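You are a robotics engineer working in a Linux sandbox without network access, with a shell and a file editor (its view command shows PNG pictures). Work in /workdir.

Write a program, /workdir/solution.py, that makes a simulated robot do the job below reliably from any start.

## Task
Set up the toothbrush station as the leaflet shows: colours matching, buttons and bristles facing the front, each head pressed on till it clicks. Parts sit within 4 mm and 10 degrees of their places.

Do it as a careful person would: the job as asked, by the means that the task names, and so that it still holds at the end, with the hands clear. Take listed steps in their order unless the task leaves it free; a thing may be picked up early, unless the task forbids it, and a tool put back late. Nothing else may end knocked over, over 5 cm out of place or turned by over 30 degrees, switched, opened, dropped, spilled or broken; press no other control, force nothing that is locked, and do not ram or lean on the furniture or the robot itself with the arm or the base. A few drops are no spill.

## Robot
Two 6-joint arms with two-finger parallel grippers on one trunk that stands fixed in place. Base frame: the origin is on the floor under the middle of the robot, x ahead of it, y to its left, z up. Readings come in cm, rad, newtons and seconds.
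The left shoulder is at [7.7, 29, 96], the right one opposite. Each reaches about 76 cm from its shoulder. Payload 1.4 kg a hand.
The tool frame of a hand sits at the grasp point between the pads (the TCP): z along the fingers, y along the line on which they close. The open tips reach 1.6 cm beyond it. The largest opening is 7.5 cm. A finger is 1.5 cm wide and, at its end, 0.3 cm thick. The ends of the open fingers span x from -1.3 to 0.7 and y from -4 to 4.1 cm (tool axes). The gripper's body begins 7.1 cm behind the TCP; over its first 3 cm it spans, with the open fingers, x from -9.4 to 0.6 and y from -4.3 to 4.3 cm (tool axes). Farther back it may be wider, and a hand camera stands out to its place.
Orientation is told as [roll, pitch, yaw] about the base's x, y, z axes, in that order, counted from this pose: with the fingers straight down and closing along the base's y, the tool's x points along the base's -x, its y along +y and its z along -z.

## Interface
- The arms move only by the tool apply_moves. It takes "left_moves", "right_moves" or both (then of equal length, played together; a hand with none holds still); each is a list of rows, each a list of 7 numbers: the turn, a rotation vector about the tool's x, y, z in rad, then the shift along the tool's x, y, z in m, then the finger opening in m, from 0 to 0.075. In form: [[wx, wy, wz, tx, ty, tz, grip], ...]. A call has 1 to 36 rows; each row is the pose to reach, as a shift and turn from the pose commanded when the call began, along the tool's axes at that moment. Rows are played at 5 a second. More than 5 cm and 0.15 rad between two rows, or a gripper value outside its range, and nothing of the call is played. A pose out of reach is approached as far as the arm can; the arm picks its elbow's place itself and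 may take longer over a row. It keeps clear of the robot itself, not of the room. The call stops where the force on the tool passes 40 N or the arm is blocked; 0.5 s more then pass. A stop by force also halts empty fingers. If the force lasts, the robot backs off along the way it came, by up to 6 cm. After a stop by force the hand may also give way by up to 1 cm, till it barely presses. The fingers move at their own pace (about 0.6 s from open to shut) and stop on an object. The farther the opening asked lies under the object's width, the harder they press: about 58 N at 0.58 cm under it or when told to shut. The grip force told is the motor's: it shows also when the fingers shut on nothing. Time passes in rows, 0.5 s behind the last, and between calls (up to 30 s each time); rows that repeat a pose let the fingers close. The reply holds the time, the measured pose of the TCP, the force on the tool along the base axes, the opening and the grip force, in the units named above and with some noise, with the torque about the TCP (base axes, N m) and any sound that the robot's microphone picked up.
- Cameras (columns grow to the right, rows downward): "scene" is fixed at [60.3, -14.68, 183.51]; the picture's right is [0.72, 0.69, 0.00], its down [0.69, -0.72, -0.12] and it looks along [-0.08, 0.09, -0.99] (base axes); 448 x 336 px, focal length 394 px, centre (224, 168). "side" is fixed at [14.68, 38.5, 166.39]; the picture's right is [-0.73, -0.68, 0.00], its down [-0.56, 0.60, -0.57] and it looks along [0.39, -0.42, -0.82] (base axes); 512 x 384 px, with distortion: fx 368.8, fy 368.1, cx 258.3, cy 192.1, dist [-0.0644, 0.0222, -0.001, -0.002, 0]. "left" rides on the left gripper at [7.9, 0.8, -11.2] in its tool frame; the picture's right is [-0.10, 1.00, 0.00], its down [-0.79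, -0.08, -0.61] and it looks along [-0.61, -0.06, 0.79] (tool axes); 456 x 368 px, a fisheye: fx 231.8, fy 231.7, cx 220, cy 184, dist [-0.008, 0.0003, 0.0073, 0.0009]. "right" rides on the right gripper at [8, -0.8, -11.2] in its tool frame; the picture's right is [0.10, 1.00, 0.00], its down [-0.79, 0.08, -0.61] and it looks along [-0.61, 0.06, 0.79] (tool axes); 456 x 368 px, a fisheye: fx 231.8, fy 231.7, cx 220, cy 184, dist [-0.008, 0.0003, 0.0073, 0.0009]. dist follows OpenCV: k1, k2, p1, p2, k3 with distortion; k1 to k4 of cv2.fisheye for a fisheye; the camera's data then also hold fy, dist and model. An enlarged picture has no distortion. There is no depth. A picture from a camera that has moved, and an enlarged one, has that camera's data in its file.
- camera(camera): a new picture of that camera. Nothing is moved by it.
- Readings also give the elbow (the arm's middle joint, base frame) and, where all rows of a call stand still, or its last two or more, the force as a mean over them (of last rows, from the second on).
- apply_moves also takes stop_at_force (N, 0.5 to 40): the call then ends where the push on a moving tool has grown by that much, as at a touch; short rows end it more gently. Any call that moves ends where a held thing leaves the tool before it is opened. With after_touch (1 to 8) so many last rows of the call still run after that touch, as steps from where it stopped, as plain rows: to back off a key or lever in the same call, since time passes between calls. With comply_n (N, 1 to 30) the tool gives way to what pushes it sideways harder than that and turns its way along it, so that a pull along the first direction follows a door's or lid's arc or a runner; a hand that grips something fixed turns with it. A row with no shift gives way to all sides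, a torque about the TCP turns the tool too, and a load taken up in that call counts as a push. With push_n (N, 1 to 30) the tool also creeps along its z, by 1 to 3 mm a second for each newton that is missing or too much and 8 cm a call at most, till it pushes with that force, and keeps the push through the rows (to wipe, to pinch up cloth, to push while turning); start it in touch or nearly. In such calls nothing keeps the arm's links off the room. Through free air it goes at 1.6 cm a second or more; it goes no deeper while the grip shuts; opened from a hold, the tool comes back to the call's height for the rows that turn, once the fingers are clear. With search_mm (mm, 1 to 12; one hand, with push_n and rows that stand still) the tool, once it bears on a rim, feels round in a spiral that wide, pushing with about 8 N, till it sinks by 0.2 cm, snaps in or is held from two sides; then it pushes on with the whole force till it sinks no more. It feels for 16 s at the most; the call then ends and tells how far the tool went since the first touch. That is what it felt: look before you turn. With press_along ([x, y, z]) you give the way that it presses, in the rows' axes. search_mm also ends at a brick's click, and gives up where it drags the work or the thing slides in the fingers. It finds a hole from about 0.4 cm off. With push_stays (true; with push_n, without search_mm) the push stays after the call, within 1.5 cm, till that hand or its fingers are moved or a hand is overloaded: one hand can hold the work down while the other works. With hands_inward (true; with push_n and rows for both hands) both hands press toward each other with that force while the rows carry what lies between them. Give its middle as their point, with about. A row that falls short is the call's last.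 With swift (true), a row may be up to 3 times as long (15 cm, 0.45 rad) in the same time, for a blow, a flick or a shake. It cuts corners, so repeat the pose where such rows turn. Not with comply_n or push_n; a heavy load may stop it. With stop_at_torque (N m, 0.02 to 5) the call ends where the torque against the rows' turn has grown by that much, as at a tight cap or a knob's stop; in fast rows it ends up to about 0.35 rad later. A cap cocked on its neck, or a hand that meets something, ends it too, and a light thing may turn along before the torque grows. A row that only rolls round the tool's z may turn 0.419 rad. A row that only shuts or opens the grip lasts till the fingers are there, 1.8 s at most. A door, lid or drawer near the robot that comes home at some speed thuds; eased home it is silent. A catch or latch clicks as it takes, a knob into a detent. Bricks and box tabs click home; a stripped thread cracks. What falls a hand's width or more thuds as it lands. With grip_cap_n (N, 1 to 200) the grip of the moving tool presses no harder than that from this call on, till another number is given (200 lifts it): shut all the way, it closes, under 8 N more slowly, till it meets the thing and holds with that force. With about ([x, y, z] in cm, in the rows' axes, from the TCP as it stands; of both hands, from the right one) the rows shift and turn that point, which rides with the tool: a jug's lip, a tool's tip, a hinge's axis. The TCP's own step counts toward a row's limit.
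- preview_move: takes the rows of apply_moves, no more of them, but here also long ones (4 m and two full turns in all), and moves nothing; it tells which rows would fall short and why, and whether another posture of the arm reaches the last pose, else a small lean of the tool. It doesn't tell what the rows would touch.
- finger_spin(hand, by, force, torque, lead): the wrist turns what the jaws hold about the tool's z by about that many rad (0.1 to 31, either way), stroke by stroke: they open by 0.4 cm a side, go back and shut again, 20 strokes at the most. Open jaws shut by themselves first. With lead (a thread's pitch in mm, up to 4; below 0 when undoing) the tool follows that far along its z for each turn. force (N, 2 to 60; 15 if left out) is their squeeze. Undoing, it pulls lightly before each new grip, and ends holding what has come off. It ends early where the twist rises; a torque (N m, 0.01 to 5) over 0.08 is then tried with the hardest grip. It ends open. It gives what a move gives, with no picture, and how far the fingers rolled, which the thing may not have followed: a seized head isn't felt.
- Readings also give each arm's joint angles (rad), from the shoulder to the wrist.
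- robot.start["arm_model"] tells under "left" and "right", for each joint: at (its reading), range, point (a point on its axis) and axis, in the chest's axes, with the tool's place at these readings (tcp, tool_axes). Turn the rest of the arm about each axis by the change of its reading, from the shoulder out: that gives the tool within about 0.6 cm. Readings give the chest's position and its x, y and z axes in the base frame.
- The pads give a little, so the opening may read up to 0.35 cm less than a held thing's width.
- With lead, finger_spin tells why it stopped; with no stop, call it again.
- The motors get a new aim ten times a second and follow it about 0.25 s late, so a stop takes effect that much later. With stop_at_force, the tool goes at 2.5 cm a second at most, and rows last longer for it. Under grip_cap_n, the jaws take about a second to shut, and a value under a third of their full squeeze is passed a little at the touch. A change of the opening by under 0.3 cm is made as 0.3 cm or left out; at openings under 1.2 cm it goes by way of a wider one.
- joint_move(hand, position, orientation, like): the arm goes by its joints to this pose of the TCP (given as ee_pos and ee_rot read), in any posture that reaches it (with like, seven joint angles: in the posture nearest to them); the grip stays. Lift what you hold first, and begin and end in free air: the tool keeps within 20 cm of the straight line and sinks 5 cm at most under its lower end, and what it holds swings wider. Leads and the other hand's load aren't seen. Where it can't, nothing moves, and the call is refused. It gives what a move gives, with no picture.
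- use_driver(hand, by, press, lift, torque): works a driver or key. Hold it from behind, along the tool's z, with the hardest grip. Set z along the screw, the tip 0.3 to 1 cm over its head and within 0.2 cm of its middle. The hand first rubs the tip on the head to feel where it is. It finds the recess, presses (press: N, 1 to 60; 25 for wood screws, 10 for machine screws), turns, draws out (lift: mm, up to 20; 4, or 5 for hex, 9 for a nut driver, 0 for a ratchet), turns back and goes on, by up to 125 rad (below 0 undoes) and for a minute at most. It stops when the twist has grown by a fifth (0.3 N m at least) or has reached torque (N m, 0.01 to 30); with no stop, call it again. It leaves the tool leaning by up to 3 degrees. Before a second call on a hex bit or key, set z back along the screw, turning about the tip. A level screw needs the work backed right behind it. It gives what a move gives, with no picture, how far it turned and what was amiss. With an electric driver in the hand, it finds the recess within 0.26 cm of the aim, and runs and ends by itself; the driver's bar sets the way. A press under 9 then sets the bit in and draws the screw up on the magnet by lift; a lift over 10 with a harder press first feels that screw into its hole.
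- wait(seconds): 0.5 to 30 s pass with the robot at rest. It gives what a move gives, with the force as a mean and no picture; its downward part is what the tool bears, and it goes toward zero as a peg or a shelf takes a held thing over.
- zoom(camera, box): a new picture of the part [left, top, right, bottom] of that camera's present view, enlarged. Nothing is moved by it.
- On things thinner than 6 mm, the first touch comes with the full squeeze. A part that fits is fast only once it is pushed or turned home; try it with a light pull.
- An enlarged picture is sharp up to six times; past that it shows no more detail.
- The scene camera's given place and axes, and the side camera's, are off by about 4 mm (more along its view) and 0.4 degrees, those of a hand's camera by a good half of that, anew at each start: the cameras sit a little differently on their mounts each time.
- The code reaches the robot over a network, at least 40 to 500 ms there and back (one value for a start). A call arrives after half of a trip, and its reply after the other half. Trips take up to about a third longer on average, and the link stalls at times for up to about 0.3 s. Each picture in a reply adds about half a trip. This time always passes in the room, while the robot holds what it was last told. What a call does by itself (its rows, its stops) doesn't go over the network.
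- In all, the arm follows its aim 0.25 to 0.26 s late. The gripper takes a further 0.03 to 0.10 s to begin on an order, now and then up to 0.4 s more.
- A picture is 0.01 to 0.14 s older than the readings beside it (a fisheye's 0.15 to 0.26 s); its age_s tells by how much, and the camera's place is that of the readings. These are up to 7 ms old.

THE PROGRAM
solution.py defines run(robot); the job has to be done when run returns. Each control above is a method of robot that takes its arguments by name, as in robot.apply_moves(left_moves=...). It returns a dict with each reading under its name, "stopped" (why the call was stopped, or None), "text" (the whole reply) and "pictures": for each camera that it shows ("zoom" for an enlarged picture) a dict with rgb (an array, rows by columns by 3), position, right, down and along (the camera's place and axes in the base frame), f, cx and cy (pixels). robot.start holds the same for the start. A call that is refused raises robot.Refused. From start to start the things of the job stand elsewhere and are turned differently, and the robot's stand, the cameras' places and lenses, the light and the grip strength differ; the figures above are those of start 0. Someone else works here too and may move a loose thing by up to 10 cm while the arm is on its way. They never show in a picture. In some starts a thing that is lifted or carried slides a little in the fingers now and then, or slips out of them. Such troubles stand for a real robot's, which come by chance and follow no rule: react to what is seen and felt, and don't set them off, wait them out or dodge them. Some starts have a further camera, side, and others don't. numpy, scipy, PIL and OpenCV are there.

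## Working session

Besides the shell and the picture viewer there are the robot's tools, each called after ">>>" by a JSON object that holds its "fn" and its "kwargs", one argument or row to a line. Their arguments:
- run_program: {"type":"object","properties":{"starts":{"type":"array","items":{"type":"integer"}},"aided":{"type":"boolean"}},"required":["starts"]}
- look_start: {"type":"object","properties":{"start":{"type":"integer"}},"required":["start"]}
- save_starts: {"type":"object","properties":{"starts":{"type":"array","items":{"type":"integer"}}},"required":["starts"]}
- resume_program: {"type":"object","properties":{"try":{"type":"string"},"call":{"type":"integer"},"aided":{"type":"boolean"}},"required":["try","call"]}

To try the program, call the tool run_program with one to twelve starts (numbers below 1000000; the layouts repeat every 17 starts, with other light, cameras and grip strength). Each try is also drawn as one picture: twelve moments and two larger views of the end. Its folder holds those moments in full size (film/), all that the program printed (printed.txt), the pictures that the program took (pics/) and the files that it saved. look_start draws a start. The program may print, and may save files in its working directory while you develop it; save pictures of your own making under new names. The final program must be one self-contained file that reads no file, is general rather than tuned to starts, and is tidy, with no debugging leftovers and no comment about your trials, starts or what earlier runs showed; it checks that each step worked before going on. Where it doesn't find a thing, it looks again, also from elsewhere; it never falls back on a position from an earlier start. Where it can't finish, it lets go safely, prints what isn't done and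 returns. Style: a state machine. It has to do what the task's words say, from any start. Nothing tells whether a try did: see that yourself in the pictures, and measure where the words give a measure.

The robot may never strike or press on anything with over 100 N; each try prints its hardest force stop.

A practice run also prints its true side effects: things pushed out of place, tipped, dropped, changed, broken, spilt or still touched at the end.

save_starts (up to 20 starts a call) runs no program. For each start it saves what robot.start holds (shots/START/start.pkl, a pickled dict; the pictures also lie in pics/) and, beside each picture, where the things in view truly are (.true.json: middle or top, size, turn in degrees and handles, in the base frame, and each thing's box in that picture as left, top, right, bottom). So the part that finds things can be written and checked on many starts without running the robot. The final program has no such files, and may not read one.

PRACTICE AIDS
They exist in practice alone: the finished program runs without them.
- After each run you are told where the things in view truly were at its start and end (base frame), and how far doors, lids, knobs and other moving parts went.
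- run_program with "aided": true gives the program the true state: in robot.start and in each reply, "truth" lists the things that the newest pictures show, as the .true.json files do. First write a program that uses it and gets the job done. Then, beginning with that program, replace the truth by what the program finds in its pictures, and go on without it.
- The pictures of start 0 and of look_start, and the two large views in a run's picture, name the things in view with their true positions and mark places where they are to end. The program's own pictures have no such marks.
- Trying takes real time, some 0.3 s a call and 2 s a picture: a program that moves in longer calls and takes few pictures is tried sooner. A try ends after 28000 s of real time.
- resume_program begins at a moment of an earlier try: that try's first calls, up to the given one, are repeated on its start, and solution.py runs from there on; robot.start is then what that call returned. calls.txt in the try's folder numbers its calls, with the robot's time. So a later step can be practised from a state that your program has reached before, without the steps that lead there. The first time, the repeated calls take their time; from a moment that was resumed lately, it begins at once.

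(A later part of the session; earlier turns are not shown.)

```bash
cd /workdir && ls -la . src runs/011_start0 | head -150 && wc -l src/*.py *.py
```

```text
.:
total 212
drwxr-xr-x  8 agent agent  4096 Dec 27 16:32 .
drwxr-xr-x 22 root  root   4096 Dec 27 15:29 ..
-rw-r--r--  1 agent agent  2200 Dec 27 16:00 a1.py
-rw-r--r--  1 agent agent  2705 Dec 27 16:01 a1b.py
-rw-r--r--  1 agent agent   824 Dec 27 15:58 a2.py
-rw-r--r--  1 agent agent  2940 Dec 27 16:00 a3.py
-rw-r--r--  1 agent agent  1563 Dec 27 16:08 a4.py
-rw-r--r--  1 agent agent   720 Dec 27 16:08 a5.py
-rw-r--r--  1 agent agent  1236 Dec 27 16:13 a6.py
-rw-r--r--  1 agent agent  1399 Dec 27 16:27 a7.py
-rw-r--r--  1 agent agent   719 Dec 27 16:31 a8.py
-rw-r--r--  1 agent agent   192 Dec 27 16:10 build.py
-rw-r--r--  1 agent agent  3412 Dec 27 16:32 dev.py
-rw-r--r--  1 agent agent  2199 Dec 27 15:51 e_cal.py
-rw-r--r--  1 agent agent  1057 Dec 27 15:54 e_zoom.py
-rw-r--r--  1 agent agent  1711 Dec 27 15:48 kin.py
-rw-r--r--  1 agent agent   655 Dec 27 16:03 lib.py
-rw-r--r--  1 agent agent   125 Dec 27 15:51 mkexp.py
-rw-r--r--  1 agent agent   773 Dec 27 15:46 mont.py
-rw-r--r--  1 agent agent  1755 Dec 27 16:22 offline.py
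drwxr-xr-x  2 agent agent  4096 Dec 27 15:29 pics
-rw-r--r--  1 agent agent  1107 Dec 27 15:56 rect.py
drwxr-xr-x 17 agent agent  4096 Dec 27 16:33 runs
drwxr-xr-x 19 agent agent  4096 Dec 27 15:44 shots
-rw-r--r--  1 agent agent 76708 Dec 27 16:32 solution.py
drwxr-xr-x  2 agent agent  4096 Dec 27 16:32 src
drwxr-xr-x  3 agent agent  4096 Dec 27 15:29 start0
drwxr-xr-x  2 agent agent  4096 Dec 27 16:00 tmp
-rw-r--r--  1 agent agent  5282 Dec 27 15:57 v0.py
-rw-r--r--  1 agent agent  1529 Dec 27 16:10 x1.py
-rw-r--r--  1 agent agent  1279 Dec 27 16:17 x2.py
-rw-r--r--  1 agent agent  3022 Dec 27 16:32 x3.py
-rw-r--r--  1 agent agent  2293 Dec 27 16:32 xlib.py

runs/011_start0:
total 16308
drwxr-xr-x  4 agent agent    4096 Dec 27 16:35 .
drwxr-xr-x 17 agent agent    4096 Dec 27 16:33 ..
-rw-r--r--  1 agent agent    1486 Jan  1  1970 calls.txt
drwxr-xr-x  2 agent agent    4096 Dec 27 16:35 film
-rw-r--r--  1 agent agent 1423910 Jan  1  1970 film.png
-rw-r--r--  1 agent agent   13943 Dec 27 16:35 log.txt
drwxr-xr-x  2 agent agent    4096 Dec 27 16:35 pics
-rw-r--r--  1 agent agent     849 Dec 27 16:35 printed.txt
-rw-r--r--  1 agent agent  103543 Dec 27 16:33 s001.pkl
-rw-r--r--  1 agent agent  260165 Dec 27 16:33 s001.png
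-rw-r--r--  1 agent agent  103543 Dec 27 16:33 s002.pkl
-rw-r--r--  1 agent agent  278048 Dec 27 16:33 s002.png
-rw-r--r--  1 agent agent  103393 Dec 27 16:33 s003.pkl
-rw-r--r--  1 agent agent  281416 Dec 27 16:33 s003.png
-rw-r--r--  1 agent agent  103543 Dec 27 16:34 s004.pkl
-rw-r--r--  1 agent agent  257007 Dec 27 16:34 s004.png
-rw-r--r--  1 agent agent  103543 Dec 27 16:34 s005.pkl
-rw-r--r--  1 agent agent  286805 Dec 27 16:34 s005.png
-rw-r--r--  1 agent agent  103790 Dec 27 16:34 s006.pkl
-rw-r--r--  1 agent agent  314420 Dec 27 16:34 s006.png
-rw-r--r--  1 agent agent  103790 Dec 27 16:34 s007.pkl
-rw-r--r--  1 agent agent  311937 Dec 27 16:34 s007.png
-rw-r--r--  1 agent agent  103790 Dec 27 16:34 s008.pkl
-rw-r--r--  1 agent agent  280713 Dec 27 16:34 s008.png
-rw-r--r--  1 agent agent  103790 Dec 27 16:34 s009.pkl
-rw-r--r--  1 agent agent  291635 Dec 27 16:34 s009.png
-rw-r--r--  1 agent agent  103790 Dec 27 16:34 s010.pkl
-rw-r--r--  1 agent agent  301343 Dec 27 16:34 s010.png
-rw-r--r--  1 agent agent  103393 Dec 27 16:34 s011.pkl
-rw-r--r--  1 agent agent  258201 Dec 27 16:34 s011.png
-rw-r--r--  1 agent agent  103393 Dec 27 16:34 s012.pkl
-rw-r--r--  1 agent agent  255868 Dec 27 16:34 s012.png
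-rw-r--r--  1 agent agent  103393 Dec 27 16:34 s013.pkl
-rw-r--r--  1 agent agent  262534 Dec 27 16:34 s013.png
-rw-r--r--  1 agent agent  103393 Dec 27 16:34 s014.pkl
-rw-r--r--  1 agent agent  248184 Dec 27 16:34 s014.png
-rw-r--r--  1 agent agent  103393 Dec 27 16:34 s015.pkl
-rw-r--r--  1 agent agent  239418 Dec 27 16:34 s015.png
-rw-r--r--  1 agent agent  103393 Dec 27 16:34 s016.pkl
-rw-r--r--  1 agent agent  236920 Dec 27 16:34 s016.png
-rw-r--r--  1 agent agent  103393 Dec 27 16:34 s017.pkl
-rw-r--r--  1 agent agent  249950 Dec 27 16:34 s017.png
-rw-r--r--  1 agent agent  103393 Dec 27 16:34 s018.pkl
-rw-r--r--  1 agent agent  244971 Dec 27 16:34 s018.png
-rw-r--r--  1 agent agent  103393 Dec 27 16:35 s019.pkl
-rw-r--r--  1 agent agent  240788 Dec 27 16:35 s019.png
-rw-r--r--  1 agent agent  103543 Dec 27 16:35 s020.pkl
-rw-r--r--  1 agent agent  284208 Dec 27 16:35 s020.png
-rw-r--r--  1 agent agent  103543 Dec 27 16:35 s021.pkl
-rw-r--r--  1 agent agent  282519 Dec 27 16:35 s021.png
-rw-r--r--  1 agent agent  103543 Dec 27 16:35 s022.pkl
-rw-r--r--  1 agent agent  280380 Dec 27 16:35 s022.png
-rw-r--r--  1 agent agent  103543 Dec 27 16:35 s023.pkl
-rw-r--r--  1 agent agent  281701 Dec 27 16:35 s023.png
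-rw-r--r--  1 agent agent  103543 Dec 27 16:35 s024.pkl
-rw-r--r--  1 agent agent  271807 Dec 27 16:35 s024.png
-rw-r--r--  1 agent agent  103543 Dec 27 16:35 s025.pkl
-rw-r--r--  1 agent agent  271765 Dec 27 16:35 s025.png
-rw-r--r--  1 agent agent  103543 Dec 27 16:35 s026.pkl
-rw-r--r--  1 agent agent  287857 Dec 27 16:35 s026.png
-rw-r--r--  1 agent agent  103543 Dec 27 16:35 s027.pkl
-rw-r--r--  1 agent agent  267535 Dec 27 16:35 s027.png
-rw-r--r--  1 agent agent  103790 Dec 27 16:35 s028.pkl
-rw-r--r--  1 agent agent  256467 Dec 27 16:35 s028.png
-rw-r--r--  1 agent agent   76708 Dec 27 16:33 solution.py
-rw-r--r--  1 agent agent 2055240 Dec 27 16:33 start.pkl
-rw-r--r--  1 agent agent   83525 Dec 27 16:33 v001.jpg
-rw-r--r--  1 agent agent   84078 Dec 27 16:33 v002.jpg
-rw-r--r--  1 agent agent   94883 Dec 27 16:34 v003.jpg
-rw-r--r--  1 agent agent   88619 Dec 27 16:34 v004.jpg
-rw-r--r--  1 agent agent   94842 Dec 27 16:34 v005.jpg
-rw-r--r--  1 agent agent   93398 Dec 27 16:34 v006.jpg
-rw-r--r--  1 agent agent   92146 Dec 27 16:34 v007.jpg
-rw-r--r--  1 agent agent   89904 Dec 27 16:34 v008.jpg
-rw-r--r--  1 agent agent   96060 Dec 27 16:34 v009.jpg
-rw-r--r--  1 agent agent   96907 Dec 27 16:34 v010.jpg
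-rw-r--r--  1 agent agent   85578 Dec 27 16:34 v011.jpg
-rw-r--r--  1 agent agent   82258 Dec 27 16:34 v012.jpg
-rw-r--r--  1 agent agent   85127 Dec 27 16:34 v013.jpg
-rw-r--r--  1 agent agent   77833 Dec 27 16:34 v014.jpg
-rw-r--r--  1 agent agent   71006 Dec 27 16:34 v015.jpg
-rw-r--r--  1 agent agent   70098 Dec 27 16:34 v016.jpg
-rw-r--r--  1 agent agent   72402 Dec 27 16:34 v017.jpg
-rw-r--r--  1 agent agent   69915 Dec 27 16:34 v018.jpg
-rw-r--r--  1 agent agent   69101 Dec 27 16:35 v019.jpg
-rw-r--r--  1 agent agent   95585 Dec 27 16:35 v020.jpg
-rw-r--r--  1 agent agent   90110 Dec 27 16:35 v021.jpg
-rw-r--r--  1 agent agent   93172 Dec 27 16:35 v022.jpg
-rw-r--r--  1 agent agent   90681 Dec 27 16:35 v023.jpg
-rw-r--r--  1 agent agent   91257 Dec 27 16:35 v024.jpg
-rw-r--r--  1 agent agent   88555 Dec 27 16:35 v025.jpg
-rw-r--r--  1 agent agent   98613 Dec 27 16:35 v026.jpg
-rw-r--r--  1 agent agent   87895 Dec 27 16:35 v027.jpg
-rw-r--r--  1 agent agent   78503 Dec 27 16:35 v028.jpg

src:
total 88
drwxr-xr-x 2 agent agent  4096 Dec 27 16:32 .
drwxr-xr-x 8 agent agent  4096 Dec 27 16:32 ..
-rw-r--r-- 1 agent agent  4723 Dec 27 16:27 p1_math.py
-rw-r--r-- 1 agent agent 11323 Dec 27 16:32 p2_shapes.py
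-rw-r--r-- 1 agent agent  5221 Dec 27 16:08 p3_picture.py
-rw-r--r-- 1 agent agent 10906 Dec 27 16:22 p4_arm.py
-rw-r--r-- 1 agent agent 12272 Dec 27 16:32 p5_world.py
-rw-r--r-- 1 agent agent 14638 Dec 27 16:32 p6_plan.py
-rw-r--r-- 1 agent agent  6361 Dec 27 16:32 p7_rig.py
-rw-r--r-- 1 agent agent  2530 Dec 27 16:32 p8_skills.py
   161 src/p1_math.py
   252 src/p2_shapes.py
   104 src/p3_picture.py
   207 src/p4_arm.py
   262 src/p5_world.py
   256 src/p6_plan.py
   135 src/p7_rig.py
    57 src/p8_skills.py
    27 a1.py
    27 a1b.py
    15 a2.py
    46 a3.py
    26 a4.py
    15 a5.py
    22 a6.py
    17 a7.py
     9 a8.py
     3 build.py
    50 dev.py
    41 e_cal.py
    20 e_zoom.py
    34 kin.py
    11 lib.py
     2 mkexp.py
    14 mont.py
    25 offline.py
    16 rect.py
  1562 solution.py
    81 v0.py
    22 x1.py
    20 x2.py
    38 x3.py
    33 xlib.py
  3610 total
```

```bash
cd /workdir && cat src/p1_math.py src/p2_shapes.py src/p3_picture.py
```

```text
import cv2
import numpy as np
from scipy.spatial.transform import Rotation

EX, EY, EZ = np.eye(3)
FINGERS_DOWN = np.diag([-1.0, 1.0, -1.0])
SKEWS = np.cross(np.eye(3), np.eye(3)[:, None]).reshape(3, 9)


# ------------------------------------------------------------------ geometry
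# Lengths are in cm. Vectors, rotations and poses may come singly or in arrays.

def dot(a, b):
    return (a * b).sum(-1)


def norm(v):
    return np.sqrt(dot(v, v))


def unit(v):
    v = np.asarray(v, float)
    return v / np.maximum(norm(v), 1e-12)[..., None]


def cross(a, b):
    return a[..., [1, 2, 0]] * b[..., [2, 0, 1]] - a[..., [2, 0, 1]] * b[..., [1, 2, 0]]


def along(amount, direction):
    return np.asarray(amount, float)[..., None] * direction


def square_to(v, axis):
    return v - along(dot(v, axis), axis)


def ramp(x, low, high):
    return np.clip((x - low) / (high - low), 0, 1)


def wrapped(degrees):
    return (degrees + 180) % 360 - 180


def heading(v):
    return np.degrees(np.arctan2(v[..., 1], v[..., 0]))


def angle_between(a, b):
    return np.degrees(np.arccos(np.clip(dot(unit(a), unit(b)), -1, 1)))


def angle_about(axis, a, b):
    """The angle (rad) of the turn about an axis that lines a up with b."""
    return np.arctan2(dot(cross(a, b), axis), dot(square_to(a, axis), b))


def skew(v):
    return (v @ SKEWS).reshape(v.shape[:-1] + (3, 3))


def turn(w):
    """The rotation matrix of a rotation vector."""
    angle, k = np.maximum(norm(w), 1e-9)[..., None, None], skew(w)
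    return np.eye(3) + np.sin(angle) / angle * k + 2 * (np.sin(angle / 2) / angle) ** 2 * k @ k


def turn_of(R):
    """The rotation vector of a rotation matrix."""
    return Rotation.from_matrix(R).as_rotvec()


def turned(R, v):
    return (R @ v[..., None])[..., 0]


def yawed(degrees):
    return turn(along(np.radians(degrees), EZ))


def swing(a, b):
    """The least rotation that takes direction a to direction b."""
    axis = cross(a, b + 1e-9 * np.array([0.8, 0.5, 0.3]))
    return turn(along(np.radians(angle_between(a, b)), unit(axis)))


def aim(pitch, yaw=0.0):
    """A tool orientation: fingers down, tipped forward by pitch, then turned by yaw."""
    return yawed(yaw) @ turn(along(np.radians(pitch), -EY)) @ FINGERS_DOWN


def combinations(*lists):
    return [a.ravel() for a in np.meshgrid(*lists, indexing="ij")]


class Pose:
    """A rigid placement: position p and axes R."""

    def __init__(self, p=(0, 0, 0), R=np.eye(3)):
        self.p, self.R = np.array(p, float), R
        if self.p.shape[:-1] != R.shape[:-2]:
            self.p, self.R = self.p + 0 * R[..., 0], R + 0 * self.p[..., None]

    def __matmul__(self, other):
        return Pose(self.p + turned(self.R, other.p), self.R @ other.R)

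    def __getitem__(self, index):
        return Pose(self.p[index], self.R[index])

    @property
    def axis(self):
        return self.R[..., 2]

    def inverse(self):
        back = np.swapaxes(self.R, -1, -2)
        return Pose(-turned(back, self.p), back)

    def out(self, points):
        """Points given in this pose's axes, in outer axes (for an array of poses: for each)."""
        moved = np.asarray(points, float) @ np.swapaxes(self.R, -1, -2)
        return moved + (self.p[..., None, :] if moved.ndim > self.p.ndim > 1 else self.p)

    def into(self, points):
        return (np.asarray(points, float) - self.p) @ self.R

    def shifted(self, d):
        return Pose(self.p + d, self.R)

    def nudged(self, twist):
        return Pose(self.p + twist[..., :3], turn(twist[..., 3:]) @ self.R)

    def to(self, other):
        """The shift and the turn, in outer axes, that lead to another pose."""
        return np.concatenate([other.p - self.p, turn_of(other.R @ self.inverse().R)], -1)

    @staticmethod
    def join(poses):
        return Pose(np.concatenate([x.p.reshape(-1, 3) for x in poses]),
                    np.concatenate([x.R.reshape(-1, 3, 3) for x in poses]))


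def lever(origin, point, axes=np.eye(3)):
    """Maps a twist about origin, given along axes, to the twist about point."""
    found = np.zeros((6, 6))
    found[:3, :3] = found[3:, 3:] = axes
    found[:3, 3:] = -skew(point - origin) @ axes
    return found


def between(corners, step):
    """Postures on the straight lines through corners, at most step (rad) apart."""
    legs = [np.linspace(a, b, int(abs(b - a).max() / step) + 2)[1:] for a, b in zip(corners, corners[1:])]
    return np.vstack([corners[0]] + legs)


def line(a, b, step):
    """Poses from just after a up to b, at most step (cm) apart."""
    twist = a.to(b)
    count = int(max(norm(twist[:3]), 20 * norm(twist[3:])) / step) + 1
    return a.nudged(along(np.arange(1, count + 1) / count, twist))

# -------------------------------------------------------------------- shapes

class Edges:
    """Points on edges: place, tangent, outward direction and the colour inside."""

    def __init__(self, place, tangent, outward, colour):
        self.place = np.reshape(place, (-1, 3))
        self.tangent = np.broadcast_to(tangent, self.place.shape)
        self.outward = np.broadcast_to(outward, self.place.shape)
        self.colour = np.broadcast_to(np.asarray(colour, "U8"), len(self.place))

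    def __getitem__(self, keep):
        return Edges(self.place[keep], self.tangent[keep], self.outward[keep], self.colour[keep])

    def __len__(self):
        return len(self.place)

    def placed(self, pose):
        return Edges(pose.out(self.place), self.tangent @ pose.R.T, self.outward @ pose.R.T,
                     self.colour)

    @staticmethod
    def join(parts):
        parts = list(parts) or [Edges(np.zeros((0, 3)), EX, EY, "")]
        return Edges(*(np.concatenate([getattr(e, key) for e in parts])
                       for key in ("place", "tangent", "outward", "colour")))


def spaced(length, step, least=1):
    n = max(least, int(round(length / step)))
    return (np.arange(n) + 0.5) / n


def straight_edge(a, b, outward, colour, step):
    a, b = np.array(a, float), np.array(b, float)
    return Edges(a + spaced(norm(b - a), step)[:, None] * (b - a), unit(b - a), outward, colour)


def round_about(radius, step):
    a = 2 * np.pi * spaced(2 * np.pi * radius, step, 10)
    return np.c_[np.cos(a), np.sin(a), 0 * a], np.c_[-np.sin(a), np.cos(a), 0 * a]


class Lathe:
    """A body of revolution about its z axis. Rows are (z, radius, colour up to the next row)."""

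    def __init__(self, rows, pose=None, solid=True):
        self.z, self.r = np.array([row[:2] for row in rows], float).T
        self.colours = [row[2] for row in rows[:-1]]
        self.pose, self.solid = pose or Pose(), solid
        self.normals = unit(np.c_[np.diff(self.z), -np.diff(self.r)])
        self.centre = self.pose.out((self.z[0] + self.z[-1]) / 2 * EZ)
        self.size = np.hypot(np.ptp(self.z) / 2, self.r.max())
        self.corners = self.pose.out(np.transpose(combinations(
            *[(-self.r.max(), self.r.max())] * 2, self.z[[0, -1]])))

    def radius_at(self, z):
        return np.interp(z, self.z + 1e-6 * np.arange(len(self.z)), self.r, left=0, right=0)

    def edges(self, eye, step):
        eye = self.pose.into(eye)
        return Edges.join(self.flanks(eye, step) + self.rims(eye, step)).placed(self.pose)

    def flanks(self, eye, step):
        found = []
        for i, colour in enumerate(self.colours):
            across, up = self.normals[i]
            if colour is None or self.z[i + 1] - self.z[i] < 0.25:
                continue
            cos = (self.r[i] - up / across * (eye[2] - self.z[i])) / max(norm(eye[:2]), 1e-6)
            for side in (-1, 1) if abs(cos) < 0.98 else ():
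                a = np.arctan2(eye[1], eye[0]) + side * np.arccos(cos)
                e = np.array([np.cos(a), np.sin(a), 0])
                ends = [self.r[k] * e + self.z[k] * EZ for k in (i, i + 1)]
                found.append(straight_edge(*ends, across * e + up * EZ, colour, step))
        return found

    def rims(self, eye, step):
        found = []
        for i in range(1, len(self.z) - 1):
            e, tangent = round_about(self.r[i], step)
            place = self.r[i] * e + self.z[i] * EZ
            (a0, u0), (a1, u1) = self.normals[i - 1], self.normals[i]
            below, above = a0 * e + u0 * EZ, a1 * e + u1 * EZ
            sees = [((eye - place) * n).sum(1) > 0 for n in (below, above)]
            if a0 * u1 - u0 * a1 > 0:
                for k, colour in enumerate(self.colours[i - 1:i + 1]):
                    if colour:
                        found.append(Edges(place, tangent, below + above, colour)
                                     [sees[k] & ~sees[1 - k]])
        return found

    def hides(self, points, eye, margin):
        """Which points have this body between them and the eye."""
        start = self.pose.into(points)
        way = unit(self.pose.into(eye) - start)
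        flat = np.maximum((way[:, :2] ** 2).sum(1), 1e-9)
        nearest = -(start[:, :2] * way[:, :2]).sum(1) / flat
        miss = norm(start[:, :2] + nearest[:, None] * way[:, :2])
        half = np.sqrt(np.maximum((self.r.max() + margin) ** 2 - miss ** 2, 0) / flat)
        rise = np.where(abs(way[:, 2]) < 1e-6, 1e-6, way[:, 2])
        ends = np.sort((self.z[[0, -1]] - start[:, 2:]) / rise[:, None], axis=1)
        first = np.maximum(np.maximum(nearest - half, ends[:, 0]), 0.05)
        last = np.minimum(np.minimum(nearest + half, ends[:, 1]), norm(eye - points))
        t = first[:, None] + (last - first)[:, None] * np.linspace(0.02, 0.98, 9)
        at = start[:, None] + t[..., None] * way[:, None]
        return (last > first) & (norm(at[..., :2]) < self.radius_at(at[..., 2]) + margin).any(1)

    def skin(self):
        z = np.linspace(self.z[0] + 0.01, self.z[-1] - 0.01, int(np.ptp(self.z) / 1.5) + 2)
        around = round_about(0, 1)[0]
        return self.pose.out(along(self.radius_at(z)[:, None], around) + along(z[:, None], EZ)).reshape(-1, 3)

    def distance(self, points):
        at = self.pose.into(points)
        z = np.clip(at[..., 2], self.z[0], self.z[-1])
        inner = np.clip(z, self.z[0] + 0.15, self.z[-1] - 0.15)
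        radial = norm(at[..., :2]) - self.radius_at(inner)
        beyond = np.maximum(self.z[0] - at[..., 2], at[..., 2] - self.z[-1])
        return (np.hypot(np.maximum(radial, 0), np.maximum(beyond, 0))
                + np.minimum(np.maximum(radial, beyond), 0))


class Block:
    """A box between two corners. It shows its top's edges, or else its outline."""

    def __init__(self, low, high, colour=None, outline=False):
        self.low, self.high = np.array(low, float), np.array(high, float)
        self.colour, self.outline, self.solid = colour, outline, True
        self.centre, self.size = (self.low + self.high) / 2, norm(self.high - self.low) / 2
        self.corners = np.transpose(combinations(*zip(low, high)))

    def edges(self, eye, step):
        found = []
        for axis in (0, 1) if self.colour else ():
            for side, corner in ((-1, self.low), (1, self.high)):
                a, b = self.low.copy(), self.high.copy()
                a[axis] = b[axis] = corner[axis]
                faces_eye = side * (eye[axis] - corner[axis]) > 0
                a[2] = b[2] = self.low[2] if self.outline and faces_eye else self.high[2]
                found.append(straight_edge(a, b, side * np.eye(3)[axis], self.colour,
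                                           step * (3 if self.outline else 1.5)))
        return Edges.join(found)

    def skin(self):
        return self.corners

    def hides(self, points, eye, margin):
        way = eye - points
        way = np.where(abs(way) < 1e-9, 1e-9, way)
        margin = min(margin, -0.05)
        a, b = (self.low - margin - points) / way, (self.high + margin - points) / way
        first, last = np.minimum(a, b).max(1), np.maximum(a, b).min(1)
        return np.minimum(last, 1) > np.maximum(first, 0)

    def distance(self, points):
        d = np.maximum(self.low - points, points - self.high)
        return norm(np.maximum(d, 0)) + np.minimum(d.max(-1), 0)


class Print:
    """Edges that are painted on a surface, and are seen from the side it faces."""

    solid = False

    def __init__(self, make, facing):
        self.make, self.facing = make, facing

    def edges(self, eye, step):
        found = self.make(step)
        return found[unit(eye - found.place) @ self.facing > 0.35]


def disc_edge(pose, radius, colour, step, inward=False):
    e, tangent = round_about(radius, step)
    return Edges(radius * e, tangent, -e if inward else e, colour).placed(pose)


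# The kit's dimensions. A part's origin is the middle of its foot, its z axis points up when
# it stands in its place, and its button or its bristles face its -x. The station's origin is
# the middle of its top, and its front faces its -x.
COLOURS = ("teal", "pink", "yellow")
SOCKETS = [np.array([0.6, y, 0.0]) for y in (10.4, 5.2, 0.0)]
WELLS = {"timer": np.array([0.6, -4.6, 0.0]), "beaker": np.array([0.6, -10.05, 0.0])}
WELL_RADIUS = {"timer": 1.25, "beaker": 2.75}
WELL_DEPTH = 2.4
STATION_HEIGHT, BOARD_HEIGHT, BOARD_HALF = 3.0, 1.2, (10, 39)
SHOULDER, COLLAR_TOP, SHAFT_TIP = 13.5, 14.3, 16.3
LENGTH = {"handle": SHAFT_TIP, "ring": 0.8, "head": 7.3, "timer": 8.6, "beaker": 8.8}
FRONT = swing(EZ, -EX)


def handle_shape(c):
    def panel(step):
        corners = [(-1.3, y, z) for y, z in ((-.65, 4.27), (.65, 4.27), (.65, 10.05), (-.65, 10.05))]
        sides = [straight_edge(a, b, inward, c, step) for a, b, inward in
                 zip(corners, corners[1:] + corners[:1], (EZ, -EY, -EZ, EY))]
        button = disc_edge(Pose([-1.3, 0, 8.83], FRONT), 0.45, "white", step / 2, inward=True)
        return Edges.join(sides + [button])
    return [Lathe([(0, 0, c), (0, 1.2, c), (0.1, 1.3, c), (10.1, 1.3, c), (13.4, 1.06, c),
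                   (SHOULDER, 0.96, c), (SHOULDER, 0.6, "pale"), (14.2, 0.6, "pale"),
                   (COLLAR_TOP, 0.5, "pale"), (COLLAR_TOP, 0.16, "any"), (SHAFT_TIP, 0.16, "any"),
                   (SHAFT_TIP, 0, None)]), Print(panel, -EX),
            Block([-1.5, -0.3, 8.4], [-1.2, 0.3, 9.3])]


def ring_shape(c):
    return [Lathe([(0, 0, c), (0, 1.0, c), (0.05, 1.05, c), (0.72, 1.05, c), (0.8, 0.97, c),
                   (0.8, 0, None)])]


def head_shape():
    def tuft(step):
        return disc_edge(Pose([-1.1, 0, 6.6], FRONT), 0.36, "tuft", step / 2)
    return [Lathe([(0, 0, "pale"), (0, 0.72, "pale"), (2.2, 0.72, "pale"), (5.4, 0.35, "pale"),
                   (5.9, 0.35, None), (5.9, 0, None)]),
            Lathe([(-0.35, 0, "pale"), (-0.35, 0.7, "pale"), (0.2, 0.7, None), (0.2, 0.62, "pale"),
                   (1.1, 0.62, None), (1.1, 0, None)], Pose([0, 0, 6.6], FRONT)),
            Print(tuft, -EX)]


def timer_shape():
    c = "purple"
    return [Lathe([(0, 0, c), (0, 1.0, c), (0.1, 1.1, c), (1.2, 1.1, c), (1.2, 1.0, None),
                   (7.4, 1.0, c), (7.4, 1.1, c), (8.5, 1.1, c), (8.6, 1.0, c), (8.6, 0, None)])]


def beaker_shape():
    c = "blue"
    return [Lathe([(0, 0, c), (0, 2.5, c), (0.1, 2.6, c), (8.72, 2.8, c), (8.8, 2.72, c),
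                   (8.8, 0, None)])]


def station_shape(colours):
    liners = [Lathe([(0, 0, c), (0, 1.8, c), (0.1, 1.8, c), (0.1, 0, None)], Pose(at), solid=False)
              for at, c in zip(SOCKETS, colours)]
    return [Block([-4.4, -14, -STATION_HEIGHT], [4.4, 14, 0], "white")] + liners


def board_shape():
    cradles = [Block([x - 0.45, y - 2.2, 0], [x + 0.45, y + 2.2, 2.0])
               for x in (-6.05, 0.3) for y in (21.2, 27.4, 33.6)]
    pegs = [Lathe([(0, 0, None), (0, r, None), (height, r, None), (height, 0, None)], Pose([x, y, 0]))
            for x in (-6, 0, 6) for y, r, height in ((-18.5, 0.8, 0.9), (-25, 0.16, 1.8))]
    return [Block([-10, -39, -BOARD_HEIGHT], [10, 39, 0], "board", outline=True)] + cradles + pegs


def leaflet_shape():
    """Its origin is the middle of its lower edge, and it faces its z."""
    return [Block([0, -21, -0.3], [29.7, 21, 0], "white")]


# ------------------------------------------------------------------ pictures

# hue (degrees), its leeway, and the saturation from which the colour counts at all and fully
HUES = {"teal": (177, 18, 0.30, 0.45), "pink": (338, 18, 0.22, 0.36), "yellow": (49, 7, 0.60, 0.75),
        "purple": (268, 20, 0.28, 0.42), "blue": (210, 13, 0.20, 0.30),
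        "tuft": (205, 25, 0.15, 0.35), "wood": (34, 14, 0.22, 0.40)}


def camera_pose(data):
    axes = np.array([data["right"], data["down"], data["along"]]).T
    return Pose(data["position"], Rotation.from_matrix(axes).as_matrix())


class Picture:
    """An undistorted picture, with a map of how well each pixel matches each colour."""

    def __init__(self, data, gains=1.0):
        self.f, self.centre = data["f"], np.array([data["cx"], data["cy"]]) - 0.5
        self.eye = camera_pose(data)
        self.rgb = cv2.GaussianBlur(np.float32(data["rgb"] / 255 * gains), (0, 0), 0.7)
        self.light = cv2.GaussianBlur(np.float32(data["rgb"] / 255 * gains) ** 2.2, (0, 0), 0.7)
        self.size = np.array(self.rgb.shape[1::-1])
        self.hue, self.saturation, self.value = cv2.split(cv2.cvtColor(self.rgb, cv2.COLOR_RGB2HSV))
        self.maps = {}

    def match(self, colour):
        if colour not in self.maps:
            if colour in HUES:
                hue, leeway, low, high = HUES[colour]
                found = (ramp(abs(wrapped(self.hue - hue)), 1.6 * leeway, leeway)
                         * ramp(self.saturation, low, high) * ramp(self.value, 0.08, 0.16))
            elif colour == "board":
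                found = 1 - self.match("wood")
            elif colour == "white":
                found = ramp(self.saturation, 0.3, 0.18) * ramp(self.value, 0.2, 1.0) * 1.6
            else:
                found = ramp(self.saturation, 0.34, 0.18) * ramp(self.value, 0.2, 0.7)
            self.maps[colour] = np.float32(found)
        return self.maps[colour]

    def project(self, points):
        at = self.eye.into(points)
        return self.f * at[..., :2] / np.maximum(at[..., 2:], 0.5) + self.centre

    def rays(self, pixels):
        flat = (np.asarray(pixels, float) - self.centre) / self.f
        return unit(np.concatenate([flat, np.ones_like(flat[..., :1])], -1) @ self.eye.R.T)

    def on_level(self, pixels, z):
        way = self.rays(pixels)
        return self.eye.p + way * (z - self.eye.p[2]) / np.minimum(way[..., 2:], -1e-3)

    def shows(self, points, border=4):
        at = self.project(points)
        return ((at > border) & (at < self.size - 1 - border)).all(-1) & (
            self.eye.into(points)[..., 2] > 1)

    @staticmethod
    def sample(image, pixels):
        at = np.float32(pixels)
        return cv2.remap(image, at[..., 0], at[..., 1], cv2.INTER_LINEAR,
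                         borderMode=cv2.BORDER_REPLICATE)

    def across(self, edges):
        """For each edge point: its pixel, the unit step outward across the edge in the picture,
        and how many pixels it moves that way for a cm along each axis."""
        at = self.project(edges.place)
        along = unit(self.project(edges.place + 0.01 * edges.tangent) - at)
        normal = np.c_[-along[:, 1], along[:, 0]]
        rate = np.stack([((self.project(edges.place + 0.01 * e) - at) * normal).sum(1) / 0.01
                         for e in np.eye(3)], 1)
        side = np.where((rate * edges.outward).sum(1) < 0, -1, 1)[:, None]
        return at, normal * side, rate * side

    def find_edges(self, edges, reach):
        """How far outward (px) each edge truly lies, how clear it is (0 to 1), and its rate."""
        at, normal, rate = self.across(edges)
        steps = np.arange(-reach - 3, reach + 3.01, 0.5)
        line = at[:, None] + steps[:, None] * normal[:, None]
        aside = normal[:, None, ::-1] * (1, -1)
        light = sum(self.sample(self.light, line + k * aside) for k in (-1.2, 0, 1.2)) / 3
        rgb = light ** (1 / 2.2)
        inside = np.zeros(line.shape[:2])
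        for colour in set(edges.colour):
            inside[edges.colour == colour] = self.sample(self.match(colour),
                                                         line[edges.colour == colour])
        contrast = norm(rgb[:, 7:-5] - rgb[:, 5:-7])
        fits = ramp(inside[:, 2:-10] - inside[:, 10:-2], 0, 0.4)
        pale = edges.colour == "pale"
        fits[pale] = np.maximum(fits[pale], 0.5 * ramp(inside[pale, 2:-10], 0.05, 0.3))
        fits[edges.colour == "any"] = 0.6
        steps = steps[6:-6]
        peak = np.zeros(contrast.shape, bool)
        peak[:, 1:-1] = (contrast[:, 1:-1] >= contrast[:, :-2]) & (contrast[:, 1:-1] > contrast[:, 2:])
        score = np.sqrt(contrast) * fits * peak * (1 - 0.4 * (steps / reach) ** 2)
        i, j = np.arange(len(at)), np.clip(score.argmax(1), 1, len(steps) - 2)
        near = light[i[:, None], j[:, None] + np.arange(2, 11)]
        share = (near * (rgb[i, j + 9] - rgb[i, j + 3])[:, None]).sum(2)
        slope = np.maximum(np.diff(share, axis=1), 1e-9) ** 2
        offset = steps[j] + slope @ np.arange(-1.75, 1.8, 0.5) / slope.sum(1)
        clear = ramp(contrast[i, j], 0.008, 0.025) * ramp(fits[i, j], 0.1, 0.4) * peak[i, j]
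        return offset, clear, rate
```

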